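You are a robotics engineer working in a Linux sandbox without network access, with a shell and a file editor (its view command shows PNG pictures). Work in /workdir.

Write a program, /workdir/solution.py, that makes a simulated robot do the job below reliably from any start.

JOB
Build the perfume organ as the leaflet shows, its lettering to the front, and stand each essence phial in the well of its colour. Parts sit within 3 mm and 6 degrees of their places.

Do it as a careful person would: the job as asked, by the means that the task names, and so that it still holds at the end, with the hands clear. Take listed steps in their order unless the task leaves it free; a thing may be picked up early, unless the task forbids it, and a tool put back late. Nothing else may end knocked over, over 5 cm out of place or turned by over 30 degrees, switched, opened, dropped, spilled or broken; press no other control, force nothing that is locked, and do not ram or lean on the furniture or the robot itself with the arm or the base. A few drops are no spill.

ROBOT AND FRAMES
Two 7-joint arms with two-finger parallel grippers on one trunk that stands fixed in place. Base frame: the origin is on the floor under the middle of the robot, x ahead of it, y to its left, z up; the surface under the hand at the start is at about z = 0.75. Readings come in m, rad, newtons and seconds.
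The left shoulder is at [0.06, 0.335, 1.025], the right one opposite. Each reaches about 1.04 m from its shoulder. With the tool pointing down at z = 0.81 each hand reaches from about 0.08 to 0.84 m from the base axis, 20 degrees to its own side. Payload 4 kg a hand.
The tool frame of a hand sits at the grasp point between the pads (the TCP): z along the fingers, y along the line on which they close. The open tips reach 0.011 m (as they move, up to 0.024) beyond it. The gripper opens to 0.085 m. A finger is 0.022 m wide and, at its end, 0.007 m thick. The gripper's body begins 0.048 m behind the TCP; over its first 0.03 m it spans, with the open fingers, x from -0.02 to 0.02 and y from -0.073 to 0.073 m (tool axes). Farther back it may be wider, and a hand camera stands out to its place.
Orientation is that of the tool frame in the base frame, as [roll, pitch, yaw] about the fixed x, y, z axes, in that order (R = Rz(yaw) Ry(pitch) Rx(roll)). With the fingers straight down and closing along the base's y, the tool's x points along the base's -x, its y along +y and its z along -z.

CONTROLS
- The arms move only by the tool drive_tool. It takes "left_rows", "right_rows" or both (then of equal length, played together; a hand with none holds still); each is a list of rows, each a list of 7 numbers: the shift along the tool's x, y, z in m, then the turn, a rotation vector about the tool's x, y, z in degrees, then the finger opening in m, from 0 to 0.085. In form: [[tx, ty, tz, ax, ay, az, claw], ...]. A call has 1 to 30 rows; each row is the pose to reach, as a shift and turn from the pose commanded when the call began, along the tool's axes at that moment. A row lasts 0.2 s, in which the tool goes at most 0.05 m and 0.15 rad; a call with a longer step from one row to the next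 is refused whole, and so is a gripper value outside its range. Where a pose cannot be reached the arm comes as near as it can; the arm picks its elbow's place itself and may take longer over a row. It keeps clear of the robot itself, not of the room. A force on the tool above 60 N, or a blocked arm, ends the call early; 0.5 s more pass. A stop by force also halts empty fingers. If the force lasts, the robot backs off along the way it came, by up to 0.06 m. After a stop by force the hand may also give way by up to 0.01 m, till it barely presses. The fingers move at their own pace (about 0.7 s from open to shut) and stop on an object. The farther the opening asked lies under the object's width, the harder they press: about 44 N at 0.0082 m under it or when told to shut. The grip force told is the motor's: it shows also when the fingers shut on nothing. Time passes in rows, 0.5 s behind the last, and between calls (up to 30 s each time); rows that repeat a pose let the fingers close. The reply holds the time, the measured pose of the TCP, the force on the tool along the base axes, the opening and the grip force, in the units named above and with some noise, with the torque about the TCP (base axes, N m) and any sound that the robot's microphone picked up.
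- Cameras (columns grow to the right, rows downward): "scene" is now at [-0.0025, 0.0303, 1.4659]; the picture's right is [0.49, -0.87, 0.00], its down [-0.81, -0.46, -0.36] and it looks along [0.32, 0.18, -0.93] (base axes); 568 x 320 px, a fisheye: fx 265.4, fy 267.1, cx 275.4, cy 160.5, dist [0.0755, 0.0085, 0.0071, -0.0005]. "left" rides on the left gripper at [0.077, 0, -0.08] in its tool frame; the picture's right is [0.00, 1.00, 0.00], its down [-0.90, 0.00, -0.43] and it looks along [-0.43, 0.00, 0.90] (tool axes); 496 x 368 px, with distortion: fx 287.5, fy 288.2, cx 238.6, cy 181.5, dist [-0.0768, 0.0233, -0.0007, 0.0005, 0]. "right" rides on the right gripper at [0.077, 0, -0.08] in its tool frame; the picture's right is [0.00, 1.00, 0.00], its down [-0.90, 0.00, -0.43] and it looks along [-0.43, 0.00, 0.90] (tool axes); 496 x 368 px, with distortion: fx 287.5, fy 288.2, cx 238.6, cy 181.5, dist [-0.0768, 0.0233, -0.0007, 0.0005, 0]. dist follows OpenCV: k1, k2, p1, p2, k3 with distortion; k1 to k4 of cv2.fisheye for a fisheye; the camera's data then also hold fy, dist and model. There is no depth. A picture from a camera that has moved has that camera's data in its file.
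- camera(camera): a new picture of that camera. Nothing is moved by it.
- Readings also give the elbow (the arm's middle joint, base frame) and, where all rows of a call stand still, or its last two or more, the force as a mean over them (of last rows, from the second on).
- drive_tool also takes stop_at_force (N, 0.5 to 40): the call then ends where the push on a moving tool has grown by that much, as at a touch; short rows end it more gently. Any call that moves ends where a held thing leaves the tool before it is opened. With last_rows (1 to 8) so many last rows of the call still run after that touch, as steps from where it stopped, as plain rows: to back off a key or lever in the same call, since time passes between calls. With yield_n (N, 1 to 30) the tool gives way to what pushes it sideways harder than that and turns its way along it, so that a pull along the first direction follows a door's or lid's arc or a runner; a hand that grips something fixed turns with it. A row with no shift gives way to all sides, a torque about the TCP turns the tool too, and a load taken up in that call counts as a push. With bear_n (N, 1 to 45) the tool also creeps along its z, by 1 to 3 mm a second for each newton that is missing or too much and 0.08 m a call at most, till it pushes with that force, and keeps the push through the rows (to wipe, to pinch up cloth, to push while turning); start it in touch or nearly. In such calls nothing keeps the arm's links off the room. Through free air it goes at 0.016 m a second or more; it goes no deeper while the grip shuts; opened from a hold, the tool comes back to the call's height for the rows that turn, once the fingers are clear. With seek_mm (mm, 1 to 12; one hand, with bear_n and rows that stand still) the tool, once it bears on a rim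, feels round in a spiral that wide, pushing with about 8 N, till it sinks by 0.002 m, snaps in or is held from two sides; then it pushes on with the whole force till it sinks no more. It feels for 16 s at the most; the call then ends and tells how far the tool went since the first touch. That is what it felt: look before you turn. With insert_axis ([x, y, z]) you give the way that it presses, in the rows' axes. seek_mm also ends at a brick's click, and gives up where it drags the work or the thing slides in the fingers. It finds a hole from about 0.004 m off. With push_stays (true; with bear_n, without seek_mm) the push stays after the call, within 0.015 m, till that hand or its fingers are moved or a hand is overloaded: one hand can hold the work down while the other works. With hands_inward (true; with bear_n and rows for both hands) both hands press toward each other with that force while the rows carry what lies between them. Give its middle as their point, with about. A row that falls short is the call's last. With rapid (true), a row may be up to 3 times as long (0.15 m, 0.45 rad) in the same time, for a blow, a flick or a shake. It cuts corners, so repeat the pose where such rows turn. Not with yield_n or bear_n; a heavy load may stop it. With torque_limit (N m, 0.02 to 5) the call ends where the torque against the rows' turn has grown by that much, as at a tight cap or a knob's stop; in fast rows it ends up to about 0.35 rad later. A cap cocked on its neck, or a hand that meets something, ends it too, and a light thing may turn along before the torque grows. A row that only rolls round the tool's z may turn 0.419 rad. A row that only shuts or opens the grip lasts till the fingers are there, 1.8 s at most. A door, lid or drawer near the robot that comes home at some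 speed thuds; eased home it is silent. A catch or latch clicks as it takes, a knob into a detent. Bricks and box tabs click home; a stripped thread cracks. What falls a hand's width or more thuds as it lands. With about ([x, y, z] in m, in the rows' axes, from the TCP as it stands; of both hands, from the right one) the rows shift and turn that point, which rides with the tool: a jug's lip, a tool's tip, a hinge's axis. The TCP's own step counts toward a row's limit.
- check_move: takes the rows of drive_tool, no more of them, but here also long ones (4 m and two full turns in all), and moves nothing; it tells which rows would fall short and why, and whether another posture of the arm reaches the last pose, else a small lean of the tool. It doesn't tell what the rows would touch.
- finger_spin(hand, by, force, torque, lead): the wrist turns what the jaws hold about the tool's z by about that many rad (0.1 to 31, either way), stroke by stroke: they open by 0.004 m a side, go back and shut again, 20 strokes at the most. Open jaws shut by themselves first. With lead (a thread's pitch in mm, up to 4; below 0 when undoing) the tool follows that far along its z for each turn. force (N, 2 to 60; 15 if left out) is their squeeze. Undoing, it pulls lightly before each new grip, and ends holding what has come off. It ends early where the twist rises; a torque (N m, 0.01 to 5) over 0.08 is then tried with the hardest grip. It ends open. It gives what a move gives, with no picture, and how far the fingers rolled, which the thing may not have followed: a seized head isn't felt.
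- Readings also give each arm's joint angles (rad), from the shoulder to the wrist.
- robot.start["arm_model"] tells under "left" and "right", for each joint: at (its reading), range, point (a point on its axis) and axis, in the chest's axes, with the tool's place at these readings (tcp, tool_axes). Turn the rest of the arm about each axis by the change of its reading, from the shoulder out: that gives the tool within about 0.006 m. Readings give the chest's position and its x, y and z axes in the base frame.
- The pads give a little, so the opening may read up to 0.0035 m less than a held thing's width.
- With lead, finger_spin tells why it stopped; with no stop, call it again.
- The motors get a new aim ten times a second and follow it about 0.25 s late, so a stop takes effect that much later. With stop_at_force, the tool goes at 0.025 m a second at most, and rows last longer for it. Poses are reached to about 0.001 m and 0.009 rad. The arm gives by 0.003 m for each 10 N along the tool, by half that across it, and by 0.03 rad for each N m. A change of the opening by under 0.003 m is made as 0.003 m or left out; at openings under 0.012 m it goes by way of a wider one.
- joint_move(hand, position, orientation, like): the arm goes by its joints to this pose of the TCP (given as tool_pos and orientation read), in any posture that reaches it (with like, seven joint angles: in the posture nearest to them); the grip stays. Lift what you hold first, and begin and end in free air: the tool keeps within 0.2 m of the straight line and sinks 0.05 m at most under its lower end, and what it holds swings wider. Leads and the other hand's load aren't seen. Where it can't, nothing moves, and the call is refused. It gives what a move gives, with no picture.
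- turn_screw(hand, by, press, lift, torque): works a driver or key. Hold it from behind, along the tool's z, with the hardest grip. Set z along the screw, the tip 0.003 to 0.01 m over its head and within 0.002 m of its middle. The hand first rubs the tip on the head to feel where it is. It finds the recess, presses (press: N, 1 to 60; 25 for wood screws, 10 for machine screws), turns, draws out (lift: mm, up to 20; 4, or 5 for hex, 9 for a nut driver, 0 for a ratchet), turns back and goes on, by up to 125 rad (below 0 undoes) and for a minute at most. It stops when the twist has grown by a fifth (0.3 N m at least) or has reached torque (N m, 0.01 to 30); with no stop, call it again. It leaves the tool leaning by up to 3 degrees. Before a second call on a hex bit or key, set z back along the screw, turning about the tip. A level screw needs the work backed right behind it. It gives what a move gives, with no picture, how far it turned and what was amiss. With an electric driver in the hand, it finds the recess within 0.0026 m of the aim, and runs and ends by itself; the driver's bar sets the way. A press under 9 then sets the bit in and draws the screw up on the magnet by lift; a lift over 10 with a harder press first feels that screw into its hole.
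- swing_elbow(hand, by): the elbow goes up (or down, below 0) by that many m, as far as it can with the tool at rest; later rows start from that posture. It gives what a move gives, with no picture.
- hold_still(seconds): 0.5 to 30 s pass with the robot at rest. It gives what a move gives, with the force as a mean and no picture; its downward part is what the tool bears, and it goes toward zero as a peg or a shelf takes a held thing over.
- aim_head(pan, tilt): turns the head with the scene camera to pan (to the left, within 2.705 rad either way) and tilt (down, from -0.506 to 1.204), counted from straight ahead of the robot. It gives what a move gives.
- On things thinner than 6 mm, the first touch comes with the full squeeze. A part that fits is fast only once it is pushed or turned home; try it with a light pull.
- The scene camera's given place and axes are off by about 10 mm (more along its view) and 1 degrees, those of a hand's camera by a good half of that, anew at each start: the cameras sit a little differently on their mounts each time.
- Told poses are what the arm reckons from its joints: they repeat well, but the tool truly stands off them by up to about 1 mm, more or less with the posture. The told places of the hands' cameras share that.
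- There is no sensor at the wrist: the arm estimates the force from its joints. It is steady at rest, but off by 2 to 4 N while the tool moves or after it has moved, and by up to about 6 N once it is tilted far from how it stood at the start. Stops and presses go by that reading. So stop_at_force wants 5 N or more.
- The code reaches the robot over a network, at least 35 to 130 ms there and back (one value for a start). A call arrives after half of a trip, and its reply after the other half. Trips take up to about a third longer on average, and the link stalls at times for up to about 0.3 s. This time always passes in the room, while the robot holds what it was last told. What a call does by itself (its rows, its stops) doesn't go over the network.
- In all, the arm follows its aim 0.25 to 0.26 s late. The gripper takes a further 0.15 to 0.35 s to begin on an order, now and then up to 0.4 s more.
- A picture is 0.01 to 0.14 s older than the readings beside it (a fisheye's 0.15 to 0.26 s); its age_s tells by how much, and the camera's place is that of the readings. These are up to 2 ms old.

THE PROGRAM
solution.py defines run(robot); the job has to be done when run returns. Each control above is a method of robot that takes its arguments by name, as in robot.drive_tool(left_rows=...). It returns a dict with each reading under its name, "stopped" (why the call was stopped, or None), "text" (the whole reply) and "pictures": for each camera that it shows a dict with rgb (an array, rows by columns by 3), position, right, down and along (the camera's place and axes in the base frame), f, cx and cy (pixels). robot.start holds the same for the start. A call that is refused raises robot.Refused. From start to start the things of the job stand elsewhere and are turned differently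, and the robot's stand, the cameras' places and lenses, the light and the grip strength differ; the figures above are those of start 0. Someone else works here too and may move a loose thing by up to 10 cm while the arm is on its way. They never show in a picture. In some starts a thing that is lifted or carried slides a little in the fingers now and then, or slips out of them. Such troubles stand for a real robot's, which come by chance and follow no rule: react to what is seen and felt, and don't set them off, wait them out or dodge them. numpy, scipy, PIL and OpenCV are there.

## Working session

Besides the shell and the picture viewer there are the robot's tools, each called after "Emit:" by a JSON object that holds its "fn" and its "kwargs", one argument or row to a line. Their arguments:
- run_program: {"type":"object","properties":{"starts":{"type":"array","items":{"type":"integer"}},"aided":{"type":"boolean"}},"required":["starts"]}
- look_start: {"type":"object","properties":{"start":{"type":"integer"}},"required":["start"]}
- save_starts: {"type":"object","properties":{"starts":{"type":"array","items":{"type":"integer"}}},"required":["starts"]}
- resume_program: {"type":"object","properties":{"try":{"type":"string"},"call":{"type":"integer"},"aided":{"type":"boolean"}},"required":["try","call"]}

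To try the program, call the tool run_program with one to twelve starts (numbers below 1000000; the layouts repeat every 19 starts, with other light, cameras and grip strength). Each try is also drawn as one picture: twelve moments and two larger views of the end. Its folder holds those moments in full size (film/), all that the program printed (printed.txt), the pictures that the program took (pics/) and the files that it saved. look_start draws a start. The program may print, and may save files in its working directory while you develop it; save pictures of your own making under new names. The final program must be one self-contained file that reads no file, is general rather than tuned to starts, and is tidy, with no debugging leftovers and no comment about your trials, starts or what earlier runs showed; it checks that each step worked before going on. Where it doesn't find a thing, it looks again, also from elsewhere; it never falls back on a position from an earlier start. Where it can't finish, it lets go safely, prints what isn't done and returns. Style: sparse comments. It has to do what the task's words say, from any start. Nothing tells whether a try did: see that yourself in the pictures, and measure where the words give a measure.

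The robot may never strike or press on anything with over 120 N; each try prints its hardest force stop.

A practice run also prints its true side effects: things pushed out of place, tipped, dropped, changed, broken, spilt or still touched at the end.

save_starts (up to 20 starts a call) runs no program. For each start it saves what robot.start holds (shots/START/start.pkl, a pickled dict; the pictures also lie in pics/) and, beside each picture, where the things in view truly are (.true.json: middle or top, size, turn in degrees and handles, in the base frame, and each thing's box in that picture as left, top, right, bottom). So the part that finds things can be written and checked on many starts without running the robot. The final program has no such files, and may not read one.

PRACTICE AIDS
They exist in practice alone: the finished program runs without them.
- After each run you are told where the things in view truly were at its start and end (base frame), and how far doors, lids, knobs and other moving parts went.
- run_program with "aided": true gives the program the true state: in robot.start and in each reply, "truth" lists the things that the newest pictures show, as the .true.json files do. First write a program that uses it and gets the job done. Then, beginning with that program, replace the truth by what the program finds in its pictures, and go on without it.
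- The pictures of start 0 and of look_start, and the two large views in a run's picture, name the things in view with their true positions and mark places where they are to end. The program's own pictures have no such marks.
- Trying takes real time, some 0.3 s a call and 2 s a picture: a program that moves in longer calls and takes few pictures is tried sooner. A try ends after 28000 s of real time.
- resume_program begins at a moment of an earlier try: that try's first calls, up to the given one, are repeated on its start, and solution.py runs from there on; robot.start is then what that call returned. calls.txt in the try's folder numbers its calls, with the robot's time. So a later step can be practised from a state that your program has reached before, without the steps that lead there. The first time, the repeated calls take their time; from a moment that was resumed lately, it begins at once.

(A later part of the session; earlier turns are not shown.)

```bash
cd /workdir && cat src/f_joints.py src/g_arm.py src/h_grips.py
```

```text
# ---------------------------------------------------------------- the arms

DOWN = np.diag([-1.0, 1.0, -1.0])
OPEN = 0.085
SHOULDERS = 0.67                # how far apart they are
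SWIVEL = 18                     # by how many degrees an easy posture has the elbow leaning outward
EASY = 140                      # the left hand's heading in the middle of its wrist's range
HOVER = 0.07                    # how far above a grip the hand stops to look


def aimed(heading, tilt=0.0):
    """Tool axes for a hand whose camera faces this heading; tilt tips the fingers that way."""
    return turn(Z, heading) @ turn(Y, -tilt) @ DOWN


def watching(point, distance, R):
    """The tool pose with axes R whose camera has the point in the middle of its picture."""
    return pose(point - R @ apply(MOUNT, distance * Z), R)


def between(A, B, lap=0, step=0.04, angle=0.12):
    """Poses from A to B, going lap further times round the vertical."""
    D = B[:3, :3] @ A[:3, :3].T
    twist = np.degrees(np.arctan2(D[1, 0] - D[0, 1], D[0, 0] + D[1, 1])) + 360 * lap
    swing = rotvec(A[:3, :3].T @ turn(Z, -twist) @ B[:3, :3])
    way = B[:3, 3] - A[:3, 3]
    count = max(1, int(np.ceil(max(norm(way) / step, (abs(np.radians(twist)) + norm(swing)) / angle))))
    return [pose(A[:3, 3] + s * way, turn(Z, s * twist) @ A[:3, :3] @ Rotation.from_rotvec(s * swing).as_matrix())
            for s in np.arange(1, count + 1) / count]


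class Joints:
    """The arm's chain, to foresee which ways of the tool it can follow."""

    def __init__(self, model, chest, sign):
        self.sign = sign
        self.zero, self.range = np.array(model['at']), np.array(model['range'])
        self.points = apply(chest, model['point'])
        self.axes = unit(np.array(model['axis']) @ chest[:3, :3].T)
        self.tool = chest @ pose(model['tcp'], Rotation.from_matrix(np.transpose(model['tool_axes'])).as_matrix())

    def chain(self, q):
        turns = Rotation.from_rotvec(self.axes * (q - self.zero)[:, None]).as_matrix()
        T, axes, points = np.eye(4), [], []
        for R, axis, point in zip(turns, self.axes, self.points):
            axes.append(T[:3, :3] @ axis)
            points.append(apply(T, point))
            T = T @ pose(point - R @ point, R)
        return T @ self.tool, np.array(axes), np.array(points)

    def forward(self, q):
        T, axes, points = self.chain(q)
        return T, np.vstack([np.cross(axes, T[:3, 3] - points).T, axes.T])

    def swivel(self, q):
        """By how many degrees the elbow leans outward from its highest place."""
        _, shoulder, _, elbow, _, wrist, _ = self.chain(q)[2]
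        side = unit(np.cross(Z, wrist - shoulder))
        up = unit(np.cross(wrist - shoulder, side))
        return np.degrees(np.arctan2(self.sign * side @ (elbow - shoulder), up @ (elbow - shoulder)))

    def wrist(self, T):
        """Where the wrist is from the shoulder, with the tool at pose T."""
        return T[:3, 3] - 0.3 * T[:3, 2] - self.points[1]

    def ascent(self, T, z):
        """Poses that lead from T to height z: straight up as far as the arm reaches, then in toward the shoulder."""
        wrist, rise = self.wrist(T), max(z - T[2, 3], 0)
        out = norm(wrist[:2])
        lift = np.clip(np.sqrt(max(0.728 ** 2 - out ** 2, 0)) - wrist[2], 0, rise)
        inward = out - np.sqrt(max(0.675 ** 2 - (wrist[2] + rise) ** 2, 0.1))
        return [shifted(T, lift * Z)] + [shifted(T, np.r_[-inward / out * wrist[:2], rise])] * int(inward > 0)

    def posture(self, T):
        """Joint angles for pose T with the elbow leaning a little outward, or None."""
        x, y, _ = self.wrist(T)
        q = np.array([-self.sign * np.arctan2(y, x) - 0.35, 0.6, -0.5, 1.4, 0.3, 1.4, 0.0])
        start = self.forward(q)[0]
        for target in between(start, T, step=0.08, angle=0.3) + [T] * 5:
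            F, J = self.forward(q)
            lean = self.swivel(q)
            slope = [(self.swivel(q + 1e-4 * e) - lean) / 1e-4 for e in np.eye(7)[:4]] + [0] * 3
            error = np.r_[change(F, target), np.clip(SWIVEL - lean, -10, 10)]
            J = np.vstack([J, slope])
            q = q + J.T @ np.linalg.solve(J @ J.T + 1e-4 * np.eye(7), error)
        q = np.radians(wrap(np.degrees(q)))
        return q if norm(error[:6]) < 0.002 and self.room(q) > 0.06 else None

    def room(self, q):
        return min((q - self.range[:, 0]).min(), (self.range[:, 1] - q).min())

    def follow(self, q, poses, margin):
        """The last joint angles on this way, or None unless the joints keep this margin to their ends."""
        for target in poses:
            for _ in range(3):
                T, J = self.forward(q)
                error = change(T, target)
                q = q + J.T @ np.linalg.solve(J @ J.T + 1e-4 * np.eye(6), error)
            if norm(error[:3]) > 0.002 or self.room(q) < margin:
                return None
        return q

    def legs(self, q, corners):
        """The legs of a way through the corner poses that the joints can follow, or None."""
        legs, margin = [], 0.06 if self.room(q) > 0.06 else self.room(q) - 0.1
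        for A, B in zip(corners, corners[1:]):
            for lap in (0, 1, -1) if norm(rotvec(inverse(A) @ B)) > 0.1 else (0,):
                leg = between(A, B, lap)
                end = self.follow(q, leg, margin)
                if end is not None:
                    break
            else:
                return None
            legs, q = legs + [leg], end
        return legs

    def perch(self, T, z):
        """A pose near T at height z, with the tool upright, in which the joints have room to all sides."""
        x, y = np.clip(T[:2, 3] * [1, self.sign], (0.38, 0.05), (0.48, 0.45))
        return pose([x, y * self.sign, z], aimed(yaw_of(T) + 180))

    def detours(self, A, B):
        """Lists of poses to pass between A and B, for ever more awkward turns of the tool."""
        half = between(A, B, step=norm(B[:3, 3] - A[:3, 3]) / 1.5 + MM, angle=10)[0]
        inner = shifted(half, X * (0.42 - half[0, 3] + 0.3 * half[0, 2]))
        hub = pose(self.perch(half, half[2, 3])[:3, 3], aimed(EASY * self.sign))
        return [], [inner], [hub], [self.perch(A, A[2, 3]), hub, self.perch(B, B[2, 3])]


def route(room, bodies, joints, q, start, end):
    """The lowest clear way up, across and down for the hand and its load, which may sag (shapes, poses on the tool)."""
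    def clear(T):
        return all(room.leeway(shape, T @ at) > margin for (shape, at), margin in zip(bodies, (0.018, 0.035)))

    for detour in range(4):
        for top in np.arange(min(start[2, 3], end[2, 3], 1.2), 1.21, 0.02):
            up, down = joints.ascent(start, top), joints.ascent(end, top)
            corners = [*up, *joints.detours(up[-1], down[-1])[detour], *down[::-1]]
            if all(map(clear, corners)):
                legs = joints.legs(q, [start, *corners, end])
                if legs is None or any(room.gap(bodies[0][0], T) < 0 for T in legs[-1]):
                    break
                if all(clear(T) for leg in legs[1:-1] for T in leg):
                    route.detour = detour  # DBG
                    return [T for leg in legs for T in leg]
    return None


SHORT = 'it cannot get there'


class Trouble(Exception):
    """A step did not go as planned; point, if given, is where to look anew."""

    def __init__(self, what, point=None):
        super().__init__(what)
        self.point = point


class Arm:
    def __init__(self, robot, side):
        self.robot, self.side, self.sign = robot, side, 1 if side == 'left' else -1
        start = robot.start
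        chest = pose(start['chest position'], np.transpose(start['chest axes']))
        self.joints = Joints(start['arm_model'][side], chest, self.sign)
        self.eye = Eye()
        self.slant = np.zeros(6)        # how the camera's told pose differs from the tool's readings
        self.note(start)
        self.aim, self.doubt, self.claw = self.told, 0.3, OPEN     # the pose last commanded, as far as known
        self.looks = []         # for each picture: the tool's readings and the camera's told pose
        self.held, self.grip = None, None
        self.hold, self.origin = None, None     # the held part's pose in the tool's frame, and where it can go back to

    def note(self, reply):
        def read(name):
            return np.array(reply[f'{self.side}_{name}'])
        self.told = pose(read('tool_pos'), Rotation.from_euler('xyz', read('orientation')).as_matrix())
        self.T = moved(self.told, self.slant)
        self.q, self.force, self.width = read('joint angles'), read('contact_force'), float(read('width'))

    def correct(self, by):
        """Takes into account that the tool stands off its readings by this much."""
        self.eye.bias = self.eye.bias + by
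        self.slant[:3] += by

    def play(self, poses, claw=None, **options):
        """Drives through the poses; returns why the arm stopped early, if it did."""
        self.claw = self.claw if claw is None else float(np.clip(claw, 0, OPEN))
        for first in range(0, len(poses), 24):
            part = [moved(T, -self.slant) for T in poses[first:first + 24]]
            rows = [[*d[:3], *np.degrees(d[3:]), self.claw] for d in (offset(self.aim, T) for T in part)]
            try:
                reply = self.robot.drive_tool(**{f'{self.side}_rows': np.array(rows).tolist()}, **options)
            except self.robot.Refused as refusal:
                raise Trouble(f'a move of the {self.side} arm was refused: {refusal}') from None
            self.note(reply)
            miss = offset(part[-1], self.told)
            if reply['stopped'] or 'bear_n' in options or norm(miss[:3]) > 0.012 or norm(miss[3:]) > 0.06:
                self.aim, self.doubt = self.told, 3.0
                self.check_hold('left the tool' in str(reply['stopped']))
                return reply['stopped'] or SHORT
            self.doubt += 3.0 * (norm(miss[:3]) > 0.003)
            share = self.doubt / (self.doubt + 1) * (norm(self.force) < 6)
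            self.aim, self.doubt = nudged(part[-1], share * miss), (1 - share) * self.doubt + 0.003
            self.check_hold()
        return None

    def check_hold(self, gone=False):
        if self.held:
            self.held.T = self.T @ self.hold
        if self.held and (gone or self.width < self.grip.width - 0.0045):
            part, self.held = self.held, None
            part.T = part.last = None
            self.fingers(self.grip.opening)
            raise Trouble(f'the {part.name} slipped out of the fingers', self.T[:3, 3])

    def drive(self, poses, retreat=False):
        """Drives through the poses; with retreat, it goes back the way it came if that fails."""
        way = [self.goal, self.goal, *poses]
        stopped = self.play(poses)
        if stopped and retreat:
            last = np.argmin([norm(change(self.T, T) * [1, 1, 1, 0.3, 0.3, 0.3]) for T in way[1:]])
            self.play(between(self.goal, way[last], step=0.012) + way[last::-1])
        if stopped:
            raise Trouble(f'the {self.side} arm stopped: {stopped}')

    def strain(self, T):
        """How awkward the tool pose is for this arm."""
        wrist = self.joints.wrist(T)
        stretch, heading = norm(wrist), wrap(yaw_of(T) + 180 - EASY * self.sign)
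        beside = norm(wrist[:2] + [0, self.sign * SHOULDERS])        # from the other shoulder
        if stretch > 0.722 or norm(wrist[:2]) < 0.14 or beside < 0.12 or T[2, 2] > -0.4:
            return np.inf
        return (np.interp(stretch, (0.62, 0.69, 0.722), (0, 1.4, 4.5)) + np.interp(beside, (0.12, 0.17), (1.5, 0))
                + (heading / 170) ** 4 + (T[2, 2] + 1) * 3)

    def reaches(self, T, room=0.0):
        q = self.joints.posture(T) if self.strain(T) < np.inf else None
        return q is not None and self.joints.room(q) > room

    @property
    def hand(self):
        return Thing(hand_shape(max(self.claw, self.width)), self.T)

    @property
    def goal(self):
        return moved(self.aim, self.slant)

    def line(self, T, step=0.012):
        self.drive(between(self.goal, T, step=step))

    def sink(self, T, step=0.003, force=7, up=Z):
        """Goes down to T, or to a touch; any shift aside is made at once."""
        drop = (self.goal - T)[:3, 3] @ up
        above = shifted(T, max(drop - 0.0015, 0) * up)
        return self.play(between(self.goal, above, step=0.003) + between(above, T, step=step), stop_at_force=force)

    def rise(self, by):
        self.line(shifted(self.goal, by * Z))

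    def fingers(self, claw):
        self.play([self.goal], claw)

    def unwind(self, T):
        """Goes to T by the joints, into an easy posture; for free air only."""
        q = self.joints.posture(T)
        if q is None:
            return
        T = moved(T, -self.slant)
        try:
            self.note(self.robot.joint_move(hand=self.side, position=T[:3, 3].tolist(), like=q.tolist(),
                                            orientation=Rotation.from_matrix(T[:3, :3]).as_euler('xyz').tolist()))
        except self.robot.Refused:
            return
        self.aim, self.doubt = self.told, 1.0
        self.check_hold()

    def look(self, exact=False):
        """exact: after a move straight up or down, which leaves the arm on its commanded pose."""
        view = View(self.robot.camera(camera=self.side)['pictures'][self.side], self.eye, self.width)
        self.looks.append((self.told, view.told))
        seen(self, view)  # DBG
        self.slant += change(self.T, view.tool) / min(len(self.looks), 5)
        self.T = view.tool
        if exact:
            self.aim, self.doubt = moved(self.T, -self.slant), 0.0
        return view

    def find_mount(self):
        """Tells a camera that is mounted off its usual place from the small, steady error of the tool's readings."""
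        slopes = np.vstack([np.c_[np.eye(3), tool[:3, :3].T] for tool, _ in self.looks])
        gaps = np.ravel([offset(tool, camera @ inverse(MOUNT))[:3] for tool, camera in self.looks])
        shift, error = np.linalg.solve(slopes.T @ slopes + np.diag([0, 0, 0, 0.1, 0.1, 0.1]), slopes.T @ gaps).reshape(2, 3)
        if norm(shift) > 1.6 * MM:
            self.eye.mount, self.slant[:3] = shifted(MOUNT, shift), error


# ---------------------------------------------------------------- grips

# T: the tool in the part's frame; sunk: the fingers go into the part's own wells
Grip = collections.namedtuple('Grip', 'T width opening cost sunk', defaults=[False])
PAD = 0.008                     # from a finger's tip to the middle of its pad
SLIGHT = (0, 15, -15, 30, -30, 42)


def grips(rest, point, width, headings, tilts=SLIGHT, cost=0.0):
    """Roomy and narrow grips with the pads at this point (mm) of a part that rests so, or just clear of the table."""
    found, width = [], width * MM
    for heading, tilt in itertools.product(headings, tilts):
        R, pads = aimed(heading, tilt), apply(rest, np.array(point) * MM)
        pads[2] = max(pads[2], 2.5 * MM + 0.011 * abs(R[2, 0]) + PAD * abs(R[2, 2]))
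        T = inverse(rest) @ pose(pads - (tip_reach(width) - PAD) * R[:, 2], R)
        found += [Grip(T, width, width + play, cost + extra + (tilt / 25) ** 2 + 0.3 * (tilt < 0))
                  for play, extra in ((0.014, 0), (0.007, 1.5))]
    return found


UPRIGHT = np.eye(4)
GRIPS = {
    CHEEK: grips(UPRIGHT, (0, 28, 70), 10, [90], (12, 20, 30, 40, 50)) + grips(UPRIGHT, (0, 0, 38), 10, [90], cost=1.5)
    + grips(UPRIGHT, (0, 71, 142), 10, [90, -90], cost=4)
    + [grip for rest in CHEEK.rests[1:] for z in (118, 145) for grip in grips(rest, (0, 72, z), 18, [0, 180], (0, -20))],
    TIER: [grip for z in (0, 13, 16) for grip in grips(UPRIGHT, (0, 0, z), 44, [0, 180], cost=z / 12)]
    + [grip._replace(opening=0.043, sunk=True) for grip in grips(UPRIGHT, (0, 0, 15), 24, [90, -90], [0], 5.5)[::2]],
    CREST: grips(UPRIGHT, (-32, 0, 30), 12, [0]) + grips(UPRIGHT, (32, 0, 30), 12, [180])
    + [grip for rest in (CREST.rests[1], CREST.rests[1] @ HALF_TURN) for x in (-76, -50, 50, 76)
       for grip in grips(rest, (x, 0, 23), 46, [0, 180], (0, 20, -20), abs(x) / 100)],
    # With the fingers tipped back, the camera looks straight down on a phial and makes out little of it.
    PHIAL: grips(UPRIGHT, (0, 0, 51), 20, [0], (0, 15, 30, 42, 55)) + grips(UPRIGHT, (0, 0, 51), 20, [0], (-15, -30), 1.5)
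    + grips(PHIAL.rests[1], (0, 0, 50), 20, [90], (-35, -45, -55)) + grips(PHIAL.rests[1], (0, 0, 20), 25, [90, -90])
    + grips(PHIAL.rests[1], (0, 0, PHIAL_TOP / 2), PHIAL_TOP, [0, 180], cost=2),
    POT: grips(UPRIGHT, (0, 0, 21), 24, [0], (0, 15, -15)) + grips(UPRIGHT, (0, 0, 23.5), 24, [0], (30, -30, 42, 55))
    + grips(POT.rests[1], (0, 0, 23.5), 24, [90], (-35, -45)) + grips(POT.rests[1], (0, 0, 16), 24, [90, -90]),
}
SPINS = [pose(R=turn(Z, angle)) for angle in range(0, 360, 30)]

# pick, place: poses of the part, which for a round one include how it is spun
Plan = collections.namedtuple('Plan', 'arm grip pick place cost')


def backed(T, by):
    return shifted(T, -by * T[:3, 2])


def apart(first, second):
    """Whether two hands can take up and leave these grips on one part."""
    def hand(grip, back):
        return Thing(hand_shape(grip.opening), backed(grip.T, back))

    return first.T[:3, 2] @ second.T[:3, 2] < 0.6 and all(
        hand(first, a).distance(apply(other.T, other.shape.skin)) > 0.012
        for a, b in ((0, 0), (0, 0.035), (0.035, 0)) for other in [hand(second, b)])


class Planner:
    """Chooses the arms and the grips that take a part from where it is to another pose with most room."""

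    def __init__(self, scene, arms, part, shunned=()):
        self.arms, self.part, self.room, self.shunned = arms, part, Room(scene, part), shunned
        self.grips = sorted(GRIPS[part.shape], key=lambda grip: grip.cost)

    def crowding(self, at, grip):
        """How tight it is for the open hand to come down on the part at this pose."""
        T, hand, shape = at @ grip.T, hand_shape(grip.opening), self.part.shape
        shut = hand_shape(grip.width)
        if min(apply(T, shut.corners)[:, 2].min() - bottom(shape, at), self.room.gap(shut, T)) < 1.5 * MM:
            return np.inf
        least = FAR
        for up in (0, 0.012, 0.035, HOVER):
            own = FAR if grip.sunk else hand.distance(apply(inverse(shifted(T, up * Z)) @ at, shape.skin))
            least = min(least, self.room.gap(hand, shifted(T, up * Z)), 2 * own)
            if least < 1.5 * MM:
                return np.inf
        raised = shifted(at, 0.016 * Z)
        return 0.008 / least + 12 * self.room.screened(apply(raised, shape.inner), raised @ grip.T)

    def best(self, arm, at, grip):
        """The cost and the spin of the part that are best for this grip."""
        spins = [at @ spin for spin in SPINS] if self.part.shape.period == 0 else [at]
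        best = np.inf, None
        penalty = 3 * sum(plan.arm is arm and np.allclose(plan.grip.T[:3, :3], grip.T[:3, :3]) for plan in self.shunned)
        for strain, T in sorted(((arm.strain(shifted(T @ grip.T, HOVER * Z)), T) for T in spins), key=lambda pair: pair[0]):
            if strain < best[0] and abs((T @ grip.T)[2, 1]) < 0.25:
                snagged = not grip.sunk and bottom(hand_shape(grip.opening), T @ grip.T) < self.part.snag
                cost = strain + penalty + 6 * snagged + self.crowding(T, grip)
                if cost < best[0] and arm.reaches(T @ grip.T):
                    best = cost, T
        return best

    def passable(self, plan):
        start, end = (shifted(T @ plan.grip.T, 0.04 * Z) for T in (plan.pick, plan.place))
        bodies = [(hand_shape(plan.grip.width), np.eye(4)), (self.part.shape, inverse(plan.grip.T))]
        q = plan.arm.joints.posture(start)
        return q is not None and route(self.room, bodies, plan.arm.joints, q, start, end) is not None

    def direct(self, end):
        """One plan that does it, as a list; empty if there is none."""
        found, least = [], np.inf
        for grip, arm in itertools.product(self.grips, self.arms):
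            if grip.cost + 1.5 < least:
                first, pick = self.best(arm, self.part.T, grip)
                second, place = self.best(arm, end, grip) if pick is not None else (np.inf, None)
                plan = Plan(arm, grip, pick, place, grip.cost + first + second)
                if plan.cost < least and self.passable(plan):
                    found, least = [plan], plan.cost
        return found

    def handed(self, end):
        """Two plans that pass the part from hand to hand in the air; empty if there are none."""
        def options(at):
            return [Plan(arm, grip, T, T, grip.cost + cost) for grip, arm in itertools.product(self.grips, self.arms)
                    for cost, T in [self.best(arm, at, grip)] if T is not None]

        pairs = [(a, b) for a, b in itertools.product(options(self.part.T), options(end)) if a.arm is not b.arm]
        for giving, taking in sorted(pairs, key=lambda pair: pair[0].cost + pair[1].cost)[:200]:
            for T in itertools.islice(self.meetings(giving, taking), 3 * apart(giving.grip, taking.grip)):
                plans = [giving._replace(place=T), taking._replace(pick=T)]
                if all(map(self.passable, plans)):
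                    return plans
        return []

    def meetings(self, giving, taking):
        """Poses of the part, low and in free air, at which both hands slant down to it from their own sides."""
        a, b, shape = giving.grip.T[:3, 2], taking.grip.T[:3, 2], self.part.shape
        across, up = -giving.arm.sign * unit(a - b), -unit(a + b)
        for z, x, y, yaw in itertools.product(np.arange(0.92, 1.13, 0.04), (0.42, 0.34, 0.5), (0, -0.12, 0.12), (0, 25, -25)):
            R = turn(Z, yaw) @ np.array([np.cross(across, up), across, up])
            T = pose([x, y, z] - R @ shape.ball[0], R)
            tools = [(plan, backed(T @ plan.grip.T, back)) for plan in (giving, taking) for back in (0, HOVER)]
            if (self.room.leeway(shape, T) > 0.03
                    and all(self.room.leeway(hand_shape(plan.grip.opening), tool) > 0.03 for plan, tool in tools)
                    and all(plan.arm.reaches(tool, 0.25) for plan, tool in tools)):
                yield T
```

```bash
cd /workdir && cat src/i_moves.py src/j_job.py
```

```text
# ---------------------------------------------------------------- getting about and looking

SURVEY = [(0.36, -0.36), (0.52, -0.40), (0.60, -0.24), (0.40, -0.16), (0.34, 0.0), (0.54, 0.0)]
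MIDDLE = 0.1                    # the y about which the left arm mirrors the survey
WOOD_SPOTS = np.array([(x, y, BOARD) for x in range(-90, 91, 10) for y in range(-60, 101, 10)]) * MM


class Workshop:
    def __init__(self, robot):
        self.robot, self.scene = robot, Scene()
        self.arms = [Arm(robot, 'right'), Arm(robot, 'left')]

    def other(self, arm):
        return self.arms[arm is self.arms[0]]

    def route(self, arm, end):
        room = Room(self.scene, arm.held, hands=[self.other(arm).hand])
        bodies = [(arm.hand.shape, np.eye(4))] + [(part.shape, arm.hold) for part in [arm.held] if part]
        return route(room, bodies, arm.joints, arm.q, arm.goal, end)

    def travel(self, arm, end):
        """Takes the hand to this pose; returns whether there was a way."""
        if not self.other(arm).held or arm.held:
            self.park(self.other(arm))
        return self.reach(arm, end)

    def reach(self, arm, end):
        way = self.route(arm, end)
        if way is None or abs(arm.joints.swivel(arm.q) - SWIVEL) > (55 if arm.held else 22):
            self.unwind(arm)
            way = self.route(arm, end)
        if way is not None:
            self.follow(arm, way)
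        return way is not None

    def follow(self, arm, way):
        try:
            arm.drive(way, retreat=True)
        except Trouble as trouble:
            if SHORT in str(trouble):
                self.wriggle(arm, lambda: False)
            raise

    def wriggle(self, arm, free):
        """Out of a tight spot the hand feels its way up, then rights the tool, until it is free."""
        upright = aimed(yaw_of(arm.goal) + 180)
        for up, R in ((0.04, arm.goal[:3, :3]), (0.1, upright), (0, upright)):
            if arm.goal[2, 3] > 1.1 or free():
                return
            dbg(' NOTE escape', arm.side, arm.goal[:3, 3] * 1000)  # DBG
            arm.play(between(arm.goal, pose(arm.goal[:3, 3] + up * Z, R), step=0.005), stop_at_force=10)

    def unwind(self, arm):
        """High above the table, brings the arm into an easy posture."""
        high = arm.joints.perch(arm.goal, 1.13)
        self.wriggle(arm, lambda: self.route(arm, high) is not None)
        way = self.route(arm, high)
        if way is not None:
            self.follow(arm, way)
            dbg(' NOTE unwind', arm.side, arm.held.name) if arm.held else 0  # DBG
            arm.unwind(high)

    def park(self, arm):
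        spot = pose([0.42, 0.56 * arm.sign, 1.12], aimed(180))
        if norm(arm.T[:3, 3] - spot[:3, 3]) > 0.03 and not self.reach(arm, spot):
            raise Trouble(f'the {arm.side} arm finds no way aside')

    def inspect(self, arm, point, distance, headings):
        """Pictures of a point from several sides."""
        views, room = [], Room(self.scene)
        for heading in headings:
            for farther, tilt in itertools.product((0, 0.03, 0.07, 0.12, 0.18), (0, -20, 20, 35)):
                T = watching(point, distance + farther, aimed(heading * arm.sign, tilt))
                if arm.strain(T) < 4 and room.leeway(hand_shape(OPEN), T) > 0.02 and arm.reaches(T):
                    if self.travel(arm, T):
                        views.append(arm.look())
                    break
        return views

    def sweep(self, arm, shift=0.0):
        """Pictures of this arm's side of the table, from straight above."""
        views, R = [], aimed(90 * arm.sign, -25)
        for x, y in SURVEY:
            eye = np.array([x + shift, MIDDLE - y if arm.sign > 0 else y, 1.2])
            if self.travel(arm, pose(eye - R @ MOUNT[:3, 3], R)):
                views.append(arm.look())
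        return views

    def acquaint(self, arm):
        """Pictures of this arm's side and of the base, and the base's pose in each; they calibrate its camera."""
        views, base, height = [], self.scene.base, self.scene.level
        for shift in (0.0, 0.08, -0.08):
            views += self.sweep(arm, shift)
            near = find_base(views, height)
            if near is not None:
                views += self.inspect(arm, near[:3, 3] + 0.02 * Z, 0.4, (20, 110, 190, 260))
                arm.find_mount()
                sightings = {view: inverse(view.T) @ found.T for view in views for found in base_near(view, near, height)}
                base.T = level(near)
                if calibrate(arm.eye, base, sightings) > 4:
                    woods = [view.colour(apply(base.T, WOOD_SPOTS)) for view in sightings]
                    arm.eye.gain = BASE_RGB / np.median([wood for wood in woods if wood is not None], 0)
                    return views, sightings
        raise Trouble('the base is not found')

    def survey(self):
        """Finds everything, and calibrates both hand cameras on the base."""
        scene, base, views, sightings = self.scene, self.scene.base, [], {}
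        for arm in self.arms:
            own, sightings[arm] = self.acquaint(arm)
            views += own
        scene.level = base.T[2, 3]
        scene.search(views)
        places = {}
        for arm in self.arms[::-1]:
            for view in self.inspect(arm, base.T[:3, 3] + 0.02 * Z, 0.21, (260, 190, 110, 20)):
                sightings[arm][view] = inverse(view.T) @ base.T
            calibrate(arm.eye, base, sightings[arm])
            dbg('cal', arm.side, len(sightings[arm]), offset(np.eye(4), arm.eye.fix) * 1000, base.T[:3, 3] * 1000, yaw_of(base.T))  # DBG
            places[arm] = base.T[:3, 3]
        for arm in self.arms:
            gap = places[self.other(arm)] - places[arm]
            if norm(gap) < 4 * MM:
                arm.correct(gap / 2)
                base.T = pose(places[arm] + gap / 2, base.T[:3, :3])
        scene.level = base.T[2, 3]

# ---------------------------------------------------------------- handling the parts

# how far a part sinks into its seat
DEPTH = {CHEEK: 9 * MM, TIER: 12 * MM, CREST: 12 * MM, PHIAL: 12 * MM, POT: 8 * MM}
# how far above its grip the finger tips are still clear of a part
BRINK = {CHEEK: 0.04, TIER: 0.022, CREST: 0.032, PHIAL: 0.023, POT: 0.055}
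FIRM = (0.001, 0.001, 0.001, 0.002, 0.006, 0.002)
TIPPED = (0.001, 0.001, 0.001, 0.002, 0.04, 0.002)
SLID = (0.006, 0.001, 0.006, 0.003, 0.15, 0.003)
SEATED = (0.0015, 0.0015, 0.0005, 0.001, 0.001, 0.005)
STAIRS = cheek_shape(sides=())      # a held cheek's sides are lost against the channel behind it


def slides(shape):
    """Ways in which a part may have slid between the pads; a tall, flat one can go far and still be held."""
    depths = range(0, {CHEEK: 30, CREST: 18}.get(shape, 6) + 1, 6)
    return [pose([x * MM, 0, z * MM], turn(Y, angle)) for x in (-5, 0, 5) for z in depths for angle in (-14, -7, 0, 7, 14)]


class Fitter(Workshop):
    def __init__(self, robot):
        super().__init__(robot)
        self.doubted, self.misses = set(), collections.Counter()

    def sight(self, arm, part, earlier=(), exact=True):
        """Looks whether the part is still there and measures it anew; returns the pictures that agree on it."""
        scene, views, hands = self.scene, [arm.look(exact)], [self.other(arm).hand]
        T = scene.confirm(part, views, hands)
        if T is None:
            point = part.middle
            scene.put(part, None)
            raise Trouble(f'the {part.name} is not where it was', point)
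        if earlier and norm(change(part.T, T)[:2]) < 2 * MM:
            views += earlier
            T = fit(part.shape, part.T, views, scene.known(part) + hands, STANDING).T
        part.T = T
        return views

    def check_neighbours(self, part, view):
        """A loose thing that has left its place may now stand in the hand's way."""
        scene = self.scene
        for thing in scene.known(part, scene.leaflet, scene.base):
            near = norm(thing.middle - part.middle) < 0.14 + thing.shape.ball[1]
            if near and not thing.placed and (thing, part) not in self.doubted and scene.shown(thing, view):
                found = fit(thing.shape, thing.T, [view], scene.known(thing), STANDING, reaches=WIDE)
                dbg('    nb', thing.name, view.n, '%.2f' % found.support, found.count)  # DBG
                if found.support < 0.33 and found.count > 40:
                    self.doubted.add((thing, part))
                    raise Trouble(f'the {thing.name} is not where it was', thing.middle)

    def grasp(self, part, plan, up=Z):
        """Closes the fingers on the part, coming down the direction up."""
        arm, grip = plan.arm, plan.grip

        def tool(height):
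            return shifted(part.T @ grip.T, height * up)

        if not self.travel(arm, tool(HOVER)):
            raise Trouble(f'no way to the {part.name}')
        arm.fingers(grip.opening)
        start, views = arm.goal, self.sight(arm, part, exact=False)
        self.check_neighbours(part, views[0])
        try:
            arm.line(tool(BRINK[part.shape]), 0.015)
            start, views = arm.goal, self.sight(arm, part, views)
            if arm.sink(tool(0), up=up):
                if (arm.T - tool(0))[:3, 3] @ up > 3 * MM:
                    part.snag = bottom(arm.hand.shape, arm.T) + 2 * MM
                    raise Trouble(f'the fingers meet something at the {part.name}', part.middle)
                arm.line(shifted(arm.T, 3 * MM * up))
            self.sight(arm, part, views)
            arm.fingers(0)
            dbg(' grip %.1f' % (arm.width * 1000), arm.force)  # DBG
            if abs(arm.width - grip.width + 0.001) > 0.003:
                arm.fingers(grip.opening)
                raise Trouble(f'the {part.name} is not in the fingers', part.middle)
        except Trouble:
            arm.play(between(arm.goal, start, step=0.012))
            raise
        # The pads centre the part and square it up.
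        slip = offset(part.T @ grip.T, arm.T) * [1, 0, 1, 0, 1, 0]
        arm.held, arm.grip, arm.hold = part, grip, inverse(nudged(grip.T, slip))

    def pick(self, part, plan):
        part.T = plan.pick
        self.grasp(part, plan)
        plan.arm.origin, part.snag = part.T, 0.0
        plan.arm.line(shifted(plan.arm.goal, 0.03 * Z), 0.008)

    def gauge(self, arm, spread=FIRM, exact=True):
        """Looks how the held part sits in the fingers, where it may have slid."""
        view, part = arm.look(exact), arm.held
        shape = STAIRS if part.shape is CHEEK and arm.hold[0, 1] < -0.5 else part.shape
        found = refit(shape, view.tool @ arm.hold, [view], self.scene.known(part), spread, SLID,
                      [view.tool @ slide @ arm.hold for slide in slides(part.shape)], view.tool)
        d = offset(view.tool, found.T @ inverse(arm.hold)) * 1000  # DBG
        dbg(' SLID' if norm(d[:3]) > 2 or abs(d[4]) > 20 else ' hand', view.n, '%.2f %.2f %d %s' % (found.support, found.weakest, found.count, d))  # DBG
        part.T, arm.hold = found.T, inverse(view.tool) @ found.T
        keep(view, part.name + ' held', [part], [])  # DBG
        return view, found

    def hand_over(self, part, giving, taking):
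        giver, taker = giving.arm, taking.arm
        if not self.travel(giver, giving.place @ giving.grip.T):
            raise Trouble(f'no way for the {part.name}')
        self.gauge(giver, (0.002, 0.002, 0.002, 0.03, 0.01, 0.004))
        self.grasp(part, taking, -(part.T @ taking.grip.T)[:3, 2])
        giver.held = taker.origin = None
        giver.fingers(giver.grip.opening)
        giver.line(backed(giver.goal, HOVER))

    def place(self, part, plan):
        arm, scene, seat = plan.arm, self.scene, part.on
        spin, depth = pose(R=(inverse(part.home) @ plan.place)[:3, :3]), DEPTH[part.shape]
        room, aside = Room(scene, part), np.zeros(3)
        aside += BIAS(part)  # DBG

        def tool(up, forward=0.0):
            return shifted(part.home @ shifted(spin, aside - forward * Y) @ inverse(arm.hold), up * Z)

        def seated():
            """A long part that catches at one end tips in the fingers while the hand sinks on."""
            if part.shape.period:
                self.gauge(arm, TIPPED, exact=False)
            dbg(' high %.1f' % (1000 * apply(part.T - part.home @ spin, part.shape.corners)[:, 2].max()), offset(part.home @ spin, part.T) * 1000) if part.shape.period else 0  # DBG
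            return apply(part.T - part.home @ spin, part.shape.corners)[:, 2].max() < depth / 2

        def align():
            view, held = self.gauge(arm)
            if held.support < 0.4 and held.count > 70 and not self.misses[part]:
                self.misses[part] += 1
                raise Trouble(f'the {part.name} sits askew in the fingers')
            shape, others = scene.body(seat)
            found = fit(shape, seat.T, [view], others, SEATED)
            dbg(' seat', '%.2f' % found.support, found.count, change(seat.T, found.T) * 1000)  # DBG
            keep(view, part.name + ' place', [part, Thing(seat.shape, found.T)], scene.known())  # DBG
            if found.support < 0.42 and found.count > 20:
                raise Trouble(f'the {seat.name} is not where it was', seat.middle)
            scene.put(seat, found.T)
            if min(room.gap(hand_shape(arm.grip.opening), tool(up)) for up in (0, depth, 0.03)) < 0.5 * MM:
                raise Trouble(f'the {part.name} has slid too far in the fingers')

        wide = 0.008 * (part.shape is TIER)     # to come down clear of the step behind it
        if not self.travel(arm, tool(depth + 0.05, wide)):
            raise Trouble(f'no way for the {part.name}')
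        for attempt in range(4):
            arm.line(tool(depth + 0.035, wide))
            align()
            arm.drive(between(arm.goal, tool(depth + 0.02), step=0.012, angle=0.06))
            arm.sink(tool(depth + 0.004))
            align()
            arm.sink(tool(-0.003), step=MM, force=6)
            o = offset(tool(0) @ arm.hold, arm.T @ arm.hold) * 1000  # DBG
            done = seated()
            dbg(' in' if done else ' BLOCKED', o, arm.force, str(self.robot.stop)[:18])  # DBG
            if not done and (attempt or part.shape not in (TIER, CREST)):
                arm.play([arm.goal] * 3, bear_n=6, seek_mm=min(2 + attempt // 2 + self.misses[part], 4), insert_axis=(-arm.T[2, :3]).tolist())
                dbg(' SEEK', offset(tool(0) @ arm.hold, arm.T @ arm.hold) * 1000, arm.force, str(self.robot.stop)[:60])  # DBG
                done = seated()
            if done:
                break
            if part.shape is CHEEK:
                aside -= 0.015 * offset(part.home, part.T)[3] * Y       # away from the end that caught
            arm.rise(0.012)
        else:
            self.misses[part] += 1
            raise Trouble(f'the {part.name} does not go in', seat.middle)
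        self.release(arm, part.home @ spin)
        if not part.placed:
            part.T = part.home @ spin
            raise Trouble(f'the {part.name} needs a look from all sides', part.middle)

    def release(self, arm, T):
        part, arm.held = arm.held, None
        part.T = T
        arm.fingers(arm.grip.opening)
        arm.rise(HOVER)
        self.sight(arm, part)

    def set_down(self, arm, places):
        """Leaves the held part at the first of these poses that the arm gets to; returns whether there was one."""
        T = next((T for T in places if self.travel(arm, shifted(T @ inverse(arm.hold), 0.05 * Z))), None)
        if T is not None:
            arm.line(shifted(T @ inverse(arm.hold), 0.035 * Z))
            self.gauge(arm)
            arm.sink(shifted(T @ inverse(arm.hold), -0.003 * Z), step=0.002, force=6)
            self.release(arm, T)
        return T is not None

    def lower(self, arm):
        """Leaves the held part on whatever is under it."""
        part = arm.held
        arm.sink(shifted(arm.goal, (self.scene.level - 2 * MAT - bottom(part.shape, part.T)) * Z), force=6)
        self.release(arm, part.T)
```

```bash
cd /workdir && cat src/k_job.py; cat dev/dbg.py; cat dev/sum.sh; cat dev/ends.py
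```

```text
# ---------------------------------------------------------------- the job

TRIES = 6
FORECOURT = [(x * MM, -0.092, BOARD * MM) for x in (-60, 60, -110, 110)]      # free places on the base


class Job(Fitter):
    def __init__(self, robot):
        super().__init__(robot)
        self.tries, self.hunts = collections.Counter(), collections.Counter()
        self.shunned = collections.defaultdict(list)
        self.plots, self.spots = [], []         # the level places where tiers and phials have stood

    def relocate(self, point):
        """Looks round a point anew."""
        scene = self.scene
        arm = min(self.arms, key=lambda arm: -arm.sign * (point[1] - MIDDLE / 2))
        spot = np.r_[point[:2], np.clip(point[2] - 0.03, scene.level, scene.level + 0.08)]
        scene.review(self.inspect(arm, spot, 0.3, (20, 70, 110, 160, 200, 290)), around(pose(spot), 0.22))

    def hunt(self, thing):
        """Looks closely where a missing thing was glimpsed and, failing that, over the whole table."""
        dbg(' sweep for', thing.name, thing.lead)  # DBG
        self.hunts[thing] += 1
        if thing.lead is not None:
            self.relocate(thing.lead)
        if thing.T is None:
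            shift = (0.08, 0.0, -0.08)[self.hunts[thing] % 3]
            self.scene.review([view for arm in self.arms for view in self.sweep(arm, shift)])

    def spare_places(self, part):
        """Poses for the part on a free, level spot: standing, or a round one also lying."""
        shape, base, room = part.shape, self.scene.base, Room(self.scene, part)
        # A tier may have overhung the mat's edge; toward the base the mat goes on.
        inward = [(T, offset(T, base.T)[:3]) for T in self.plots]
        spots, rests = [T @ pose(0.15 * way[1] * Y) for T, way in inward], [UPRIGHT, HALF_TURN]
        if shape is CHEEK:
            spots.append(base.T @ pose(np.array([0, CHANNEL_Y, BOARD]) * MM))
        if not shape.period:
            spots = [T @ pose(share * way * [1, 1, 0]) for T, way in inward for share in (0.12, 0.3)] + self.spots
            spots += [base.T @ pose(spot) for spot in FORECOURT]
            rests = [UPRIGHT] + [pose(R=turn(Z, yaw)) @ shape.rests[1] for yaw in (0, 180, 90, 270)]
        for rest in rests:
            poses = [spot @ shifted(rest, -apply(rest, shape.ball[0]) * [1, 1, 0]) for spot in spots]
            gaps = [room.gap(shape, shifted(T, 0.02 * Z)) * (norm(change(part.T, T)[:3]) > 0.03) for T in poses]
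            yield from [poses[i] for i in np.argsort(gaps)[::-1][:4] if gaps[i] > 0.015]

    def loose_near(self, part, poses, reach):
        """The loose phials and pot that come this near to the part at any of these poses, nearest first."""
        points = np.vstack([apply(T, part.shape.skin) for T in poses])
        loose = [other for other in self.scene.known(part) if not other.shape.period and not other.placed]
        return sorted((other for other in loose if other.distance(points) < reach), key=lambda other: other.distance(points))

    def set_aside(self, parts):
        """Moves the first of these that can be moved to a spare place; returns whether there was one."""
        for part in parts:
            planner = Planner(self.scene, self.arms, part, self.shunned[part])
            for T in self.spare_places(part):
                for plan in planner.direct(T):
                    dbg(part.name, 'NOTE aside', plan.arm.side, T[:3, 3] * 1000, 'call', calls())  # DBG
                    self.pick(part, plan)
                    return self.set_down(plan.arm, [plan.place])
        return False

    def fit_part(self, part):
        start, home = part.T, part.home
        in_the_way = self.loose_near(part, [shifted(home, up * Z) for up in (-0.06, -0.03, 0, 0.03)], 2 * MM)
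        if in_the_way:
            if not self.set_aside(in_the_way):
                raise Trouble(f'the {in_the_way[0].name} is in the way', in_the_way[0].middle)
            return
        planner = Planner(self.scene, self.arms, part, self.shunned[part])
        plans = planner.direct(home) or planner.handed(home)
        if not plans:
            if not self.set_aside(self.loose_near(part, [start, home], FAR)[:2] + [part]):
                raise Trouble(f'no grip for the {part.name}', part.middle)
            return
        dbg(part.name, *['%s %.1f' % (plan.arm.side, plan.cost) for plan in plans], 'call', calls())  # DBG
        if part.shape in (TIER, PHIAL) and lean_of(start) < 1 and start[2, 3] < self.scene.level + 3 * MM:
            (self.plots if part.shape is TIER else self.spots).append(start)
        try:
            self.pick(part, plans[0])
            if len(plans) > 1:
                self.hand_over(part, *plans)
            self.place(part, plans[-1])
        except Trouble:
            self.shunned[part] += plans * (part.T is not None)
            raise

    def next_part(self):
        """The part that is due by the leaflet's order, passing over those that were tried too often."""
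        scene = self.scene
        for step in scene.steps:
            due = [part for part in step if part.ready and not part.placed and not scene.bears(part) and self.tries[part] < TRIES]
            if due:
                return min(due, key=lambda part: self.tries[part] // 2)
        return None

    def empty_hands(self):
        for arm in self.arms:
            if arm.held:
                planner = Planner(self.scene, self.arms, arm.held)
                spare = (T for at in self.spare_places(arm.held) for T in planner.best(arm, at, arm.grip)[1:] if T is not None)
                if not self.set_down(arm, itertools.chain([arm.origin] * (arm.origin is not None), spare)):
                    self.lower(arm)

    def build(self):
        scene, doubts, checked, troubles = self.scene, [], None, collections.Counter()
        while max(troubles.values(), default=0) <= TRIES:
            try:
                self.empty_hands()
                while doubts:
                    self.relocate(doubts.pop())
                part = self.next_part()
                lost = [thing for thing in scene.missing() if self.hunts[thing] < (TRIES if thing is part else 2)]
                if lost:
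                    self.hunt(lost[0])
                elif part is not None:
                    self.tries[part] += 1
                    if part.T is not None:
                        self.fit_part(part)
                elif checked != self.tries:
                    checked = self.tries.copy()
                    dbg('look over', 'call', calls())  # DBG
                    self.relocate(apply(scene.base.T, [0, 0.02, 0.12]))
                else:
                    return
            except Trouble as trouble:
                dbg('TROUBLE', calls(), trouble.args, self.robot.stop)  # DBG
                print(trouble)
                troubles[str(trouble)] += 1
                doubts += [trouble.point] * (trouble.point is not None)

    def finish(self):
        """Leaves the hands empty and clear, and tells what is not done."""
        for step in (self.empty_hands, *(functools.partial(self.park, arm) for arm in self.arms)):
            try:
                step()
            except Trouble as trouble:
                print(trouble)
        left = [part.name for part in self.scene.parts if not part.placed]
        print('Not in place: ' + ', '.join(left) if left else 'The perfume organ is built and filled.')


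def run(robot):
    job = Job(robot)
    for _ in range(2):
        try:
            job.survey()
        except Trouble as trouble:
            print(trouble)
        else:
            job.build()
            break
    job.finish()

# ---- development only
import pickle, time, traceback
np.set_printoptions(precision=1,suppress=True,linewidth=200)
_T=[]; _L=[]; _V=[]; _K=[]; _N=[0,0]; _R=[None]
def dbg(*a): _L.append(' '.join(str(x) for x in a))
def calls(): return _N[0]
def seen(arm,view):
    view.n=len(_V); p=dict(_R[0]); p['rgb']=cv2.imencode('.png',p['rgb'])[1]
    _V.append(dict(side=arm.side,pic=p,width=arm.width,fix=arm.eye.fix,mount=arm.eye.mount,bias=arm.eye.bias,gain=arm.eye.gain,call=_N[0],told=arm.told,q=arm.q,world={t.name:t.T for t in _J[0].scene.things},held=arm.held and arm.held.name,grip=arm.hold))
def keep(view,label,things,others):
    nm={BASE:'BASE',CHEEK:'CHEEK',TIER:'TIER',CREST:'CREST',PHIAL:'PHIAL',POT:'POT',LEAFLET:'LEAFLET'}
    _K.append((view.n,label,[(nm[t.shape],t.T) for t in things]))
class _Spy:
    def __init__(s,r): s.r=r; s.start=r.start; s.Refused=r.Refused; s.truth={}
    def __getattr__(s,n):
        def f(**k):
            rep=getattr(s.r,n)(**k); _N[0]+=1
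            if n=='camera': _R[0]=rep['pictures'][k['camera']]
            if 'sound' in rep['text'].lower() or 'thud' in rep['text'].lower(): dbg('  SOUND',_N[0],[l for l in rep['text'].split('\n') if 'sound' in l.lower() or 'thud' in l.lower()])
            if 'out of reach' in rep['text']: dbg('  NOTE SHORT',_N[0],[l for l in rep['text'].split('\n') if 'out of reach' in l])
            s.last=rep; s.stop=rep.get('stopped') if n!='camera' else getattr(s,'stop',None); _T.append((_N[0],n,rep.get('time_s'),rep.get('stopped'),[rep.get(a+b) for a in ('left_','right_') for b in ('tool_pos','width','contact_force')])); _N[1]=rep.get('time_s',_N[1])
            return rep
        return f
_J=[None]; _init=Job.__init__
def _i(self,robot): _J[0]=self; _init(self,robot)
Job.__init__=_i
_run=run
def run(robot):
    t0=time.time()
    try: _run(_Spy(robot))
    except Exception: dbg(traceback.format_exc()); print(traceback.format_exc()[-600:])
    print('calls',_N[0],'sim',_N[1],'pics',len(_V),'real %.0f'%(time.time()-t0))
    open('log.txt','w').write('\n'.join(_L)+'\n'); pickle.dump(dict(views=_V,keep=_K,calls=_T),open('views.pkl','wb'))
def BIAS(part): return np.zeros(3)
#!/bin/bash
# sum.sh run-prefix : the eventful lines of each log
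for d in /workdir/runs/$1*; do echo "== $(basename $d) $(tail -2 $d/printed.txt | tr '\n' ' ' | cut -c1-150)"; awk '/^look over/ {over=1} / call [0-9]+$/ {cur=$0; shown=0; started=1; if($0 ~ /NOTE/) print; next} /BLOCKED|SEEK|SLID|TROUBLE|SOUND|sweep|Traceback|Error|NOTE/ || (started && /  found/) { if(!shown){print cur; shown=1}; print }' $d/log.txt | cut -c1-${2:-110} | head -${3:-40}; done
# for each try: of its last pictures, the one that shows the organ best from the front
exec(open('/workdir/dev/load.py').read())
import json,re
ims=[];lab=[]
for d in sorted(glob.glob('/workdir/runs/%s*'%sys.argv[1])):
    fs=sorted(glob.glob(d+'/pics/*.png'),key=lambda f:int(re.findall(r'\d+',os.path.basename(f))[0]))[-6:]
    best=None
    for f in fs:
        im=cv2.imread(f); j=json.load(open(f[:-4]+'.json'))
        h=hue(im[:,:,::-1].astype(np.float32)); green=likeness(im[:,:,::-1].astype(np.float32),(COLOURS['green tier'],(0.1,0.1,0.6))).sum()
        if best is None or green>best[0]: best=green,im
    ims.append(cv2.resize(best[1],None,fx=1.3,fy=1.3,interpolation=cv2.INTER_CUBIC)); lab.append(d.split('/')[-1])
mont(ims,'/workdir/v/a.png',3,labels=lab)
```

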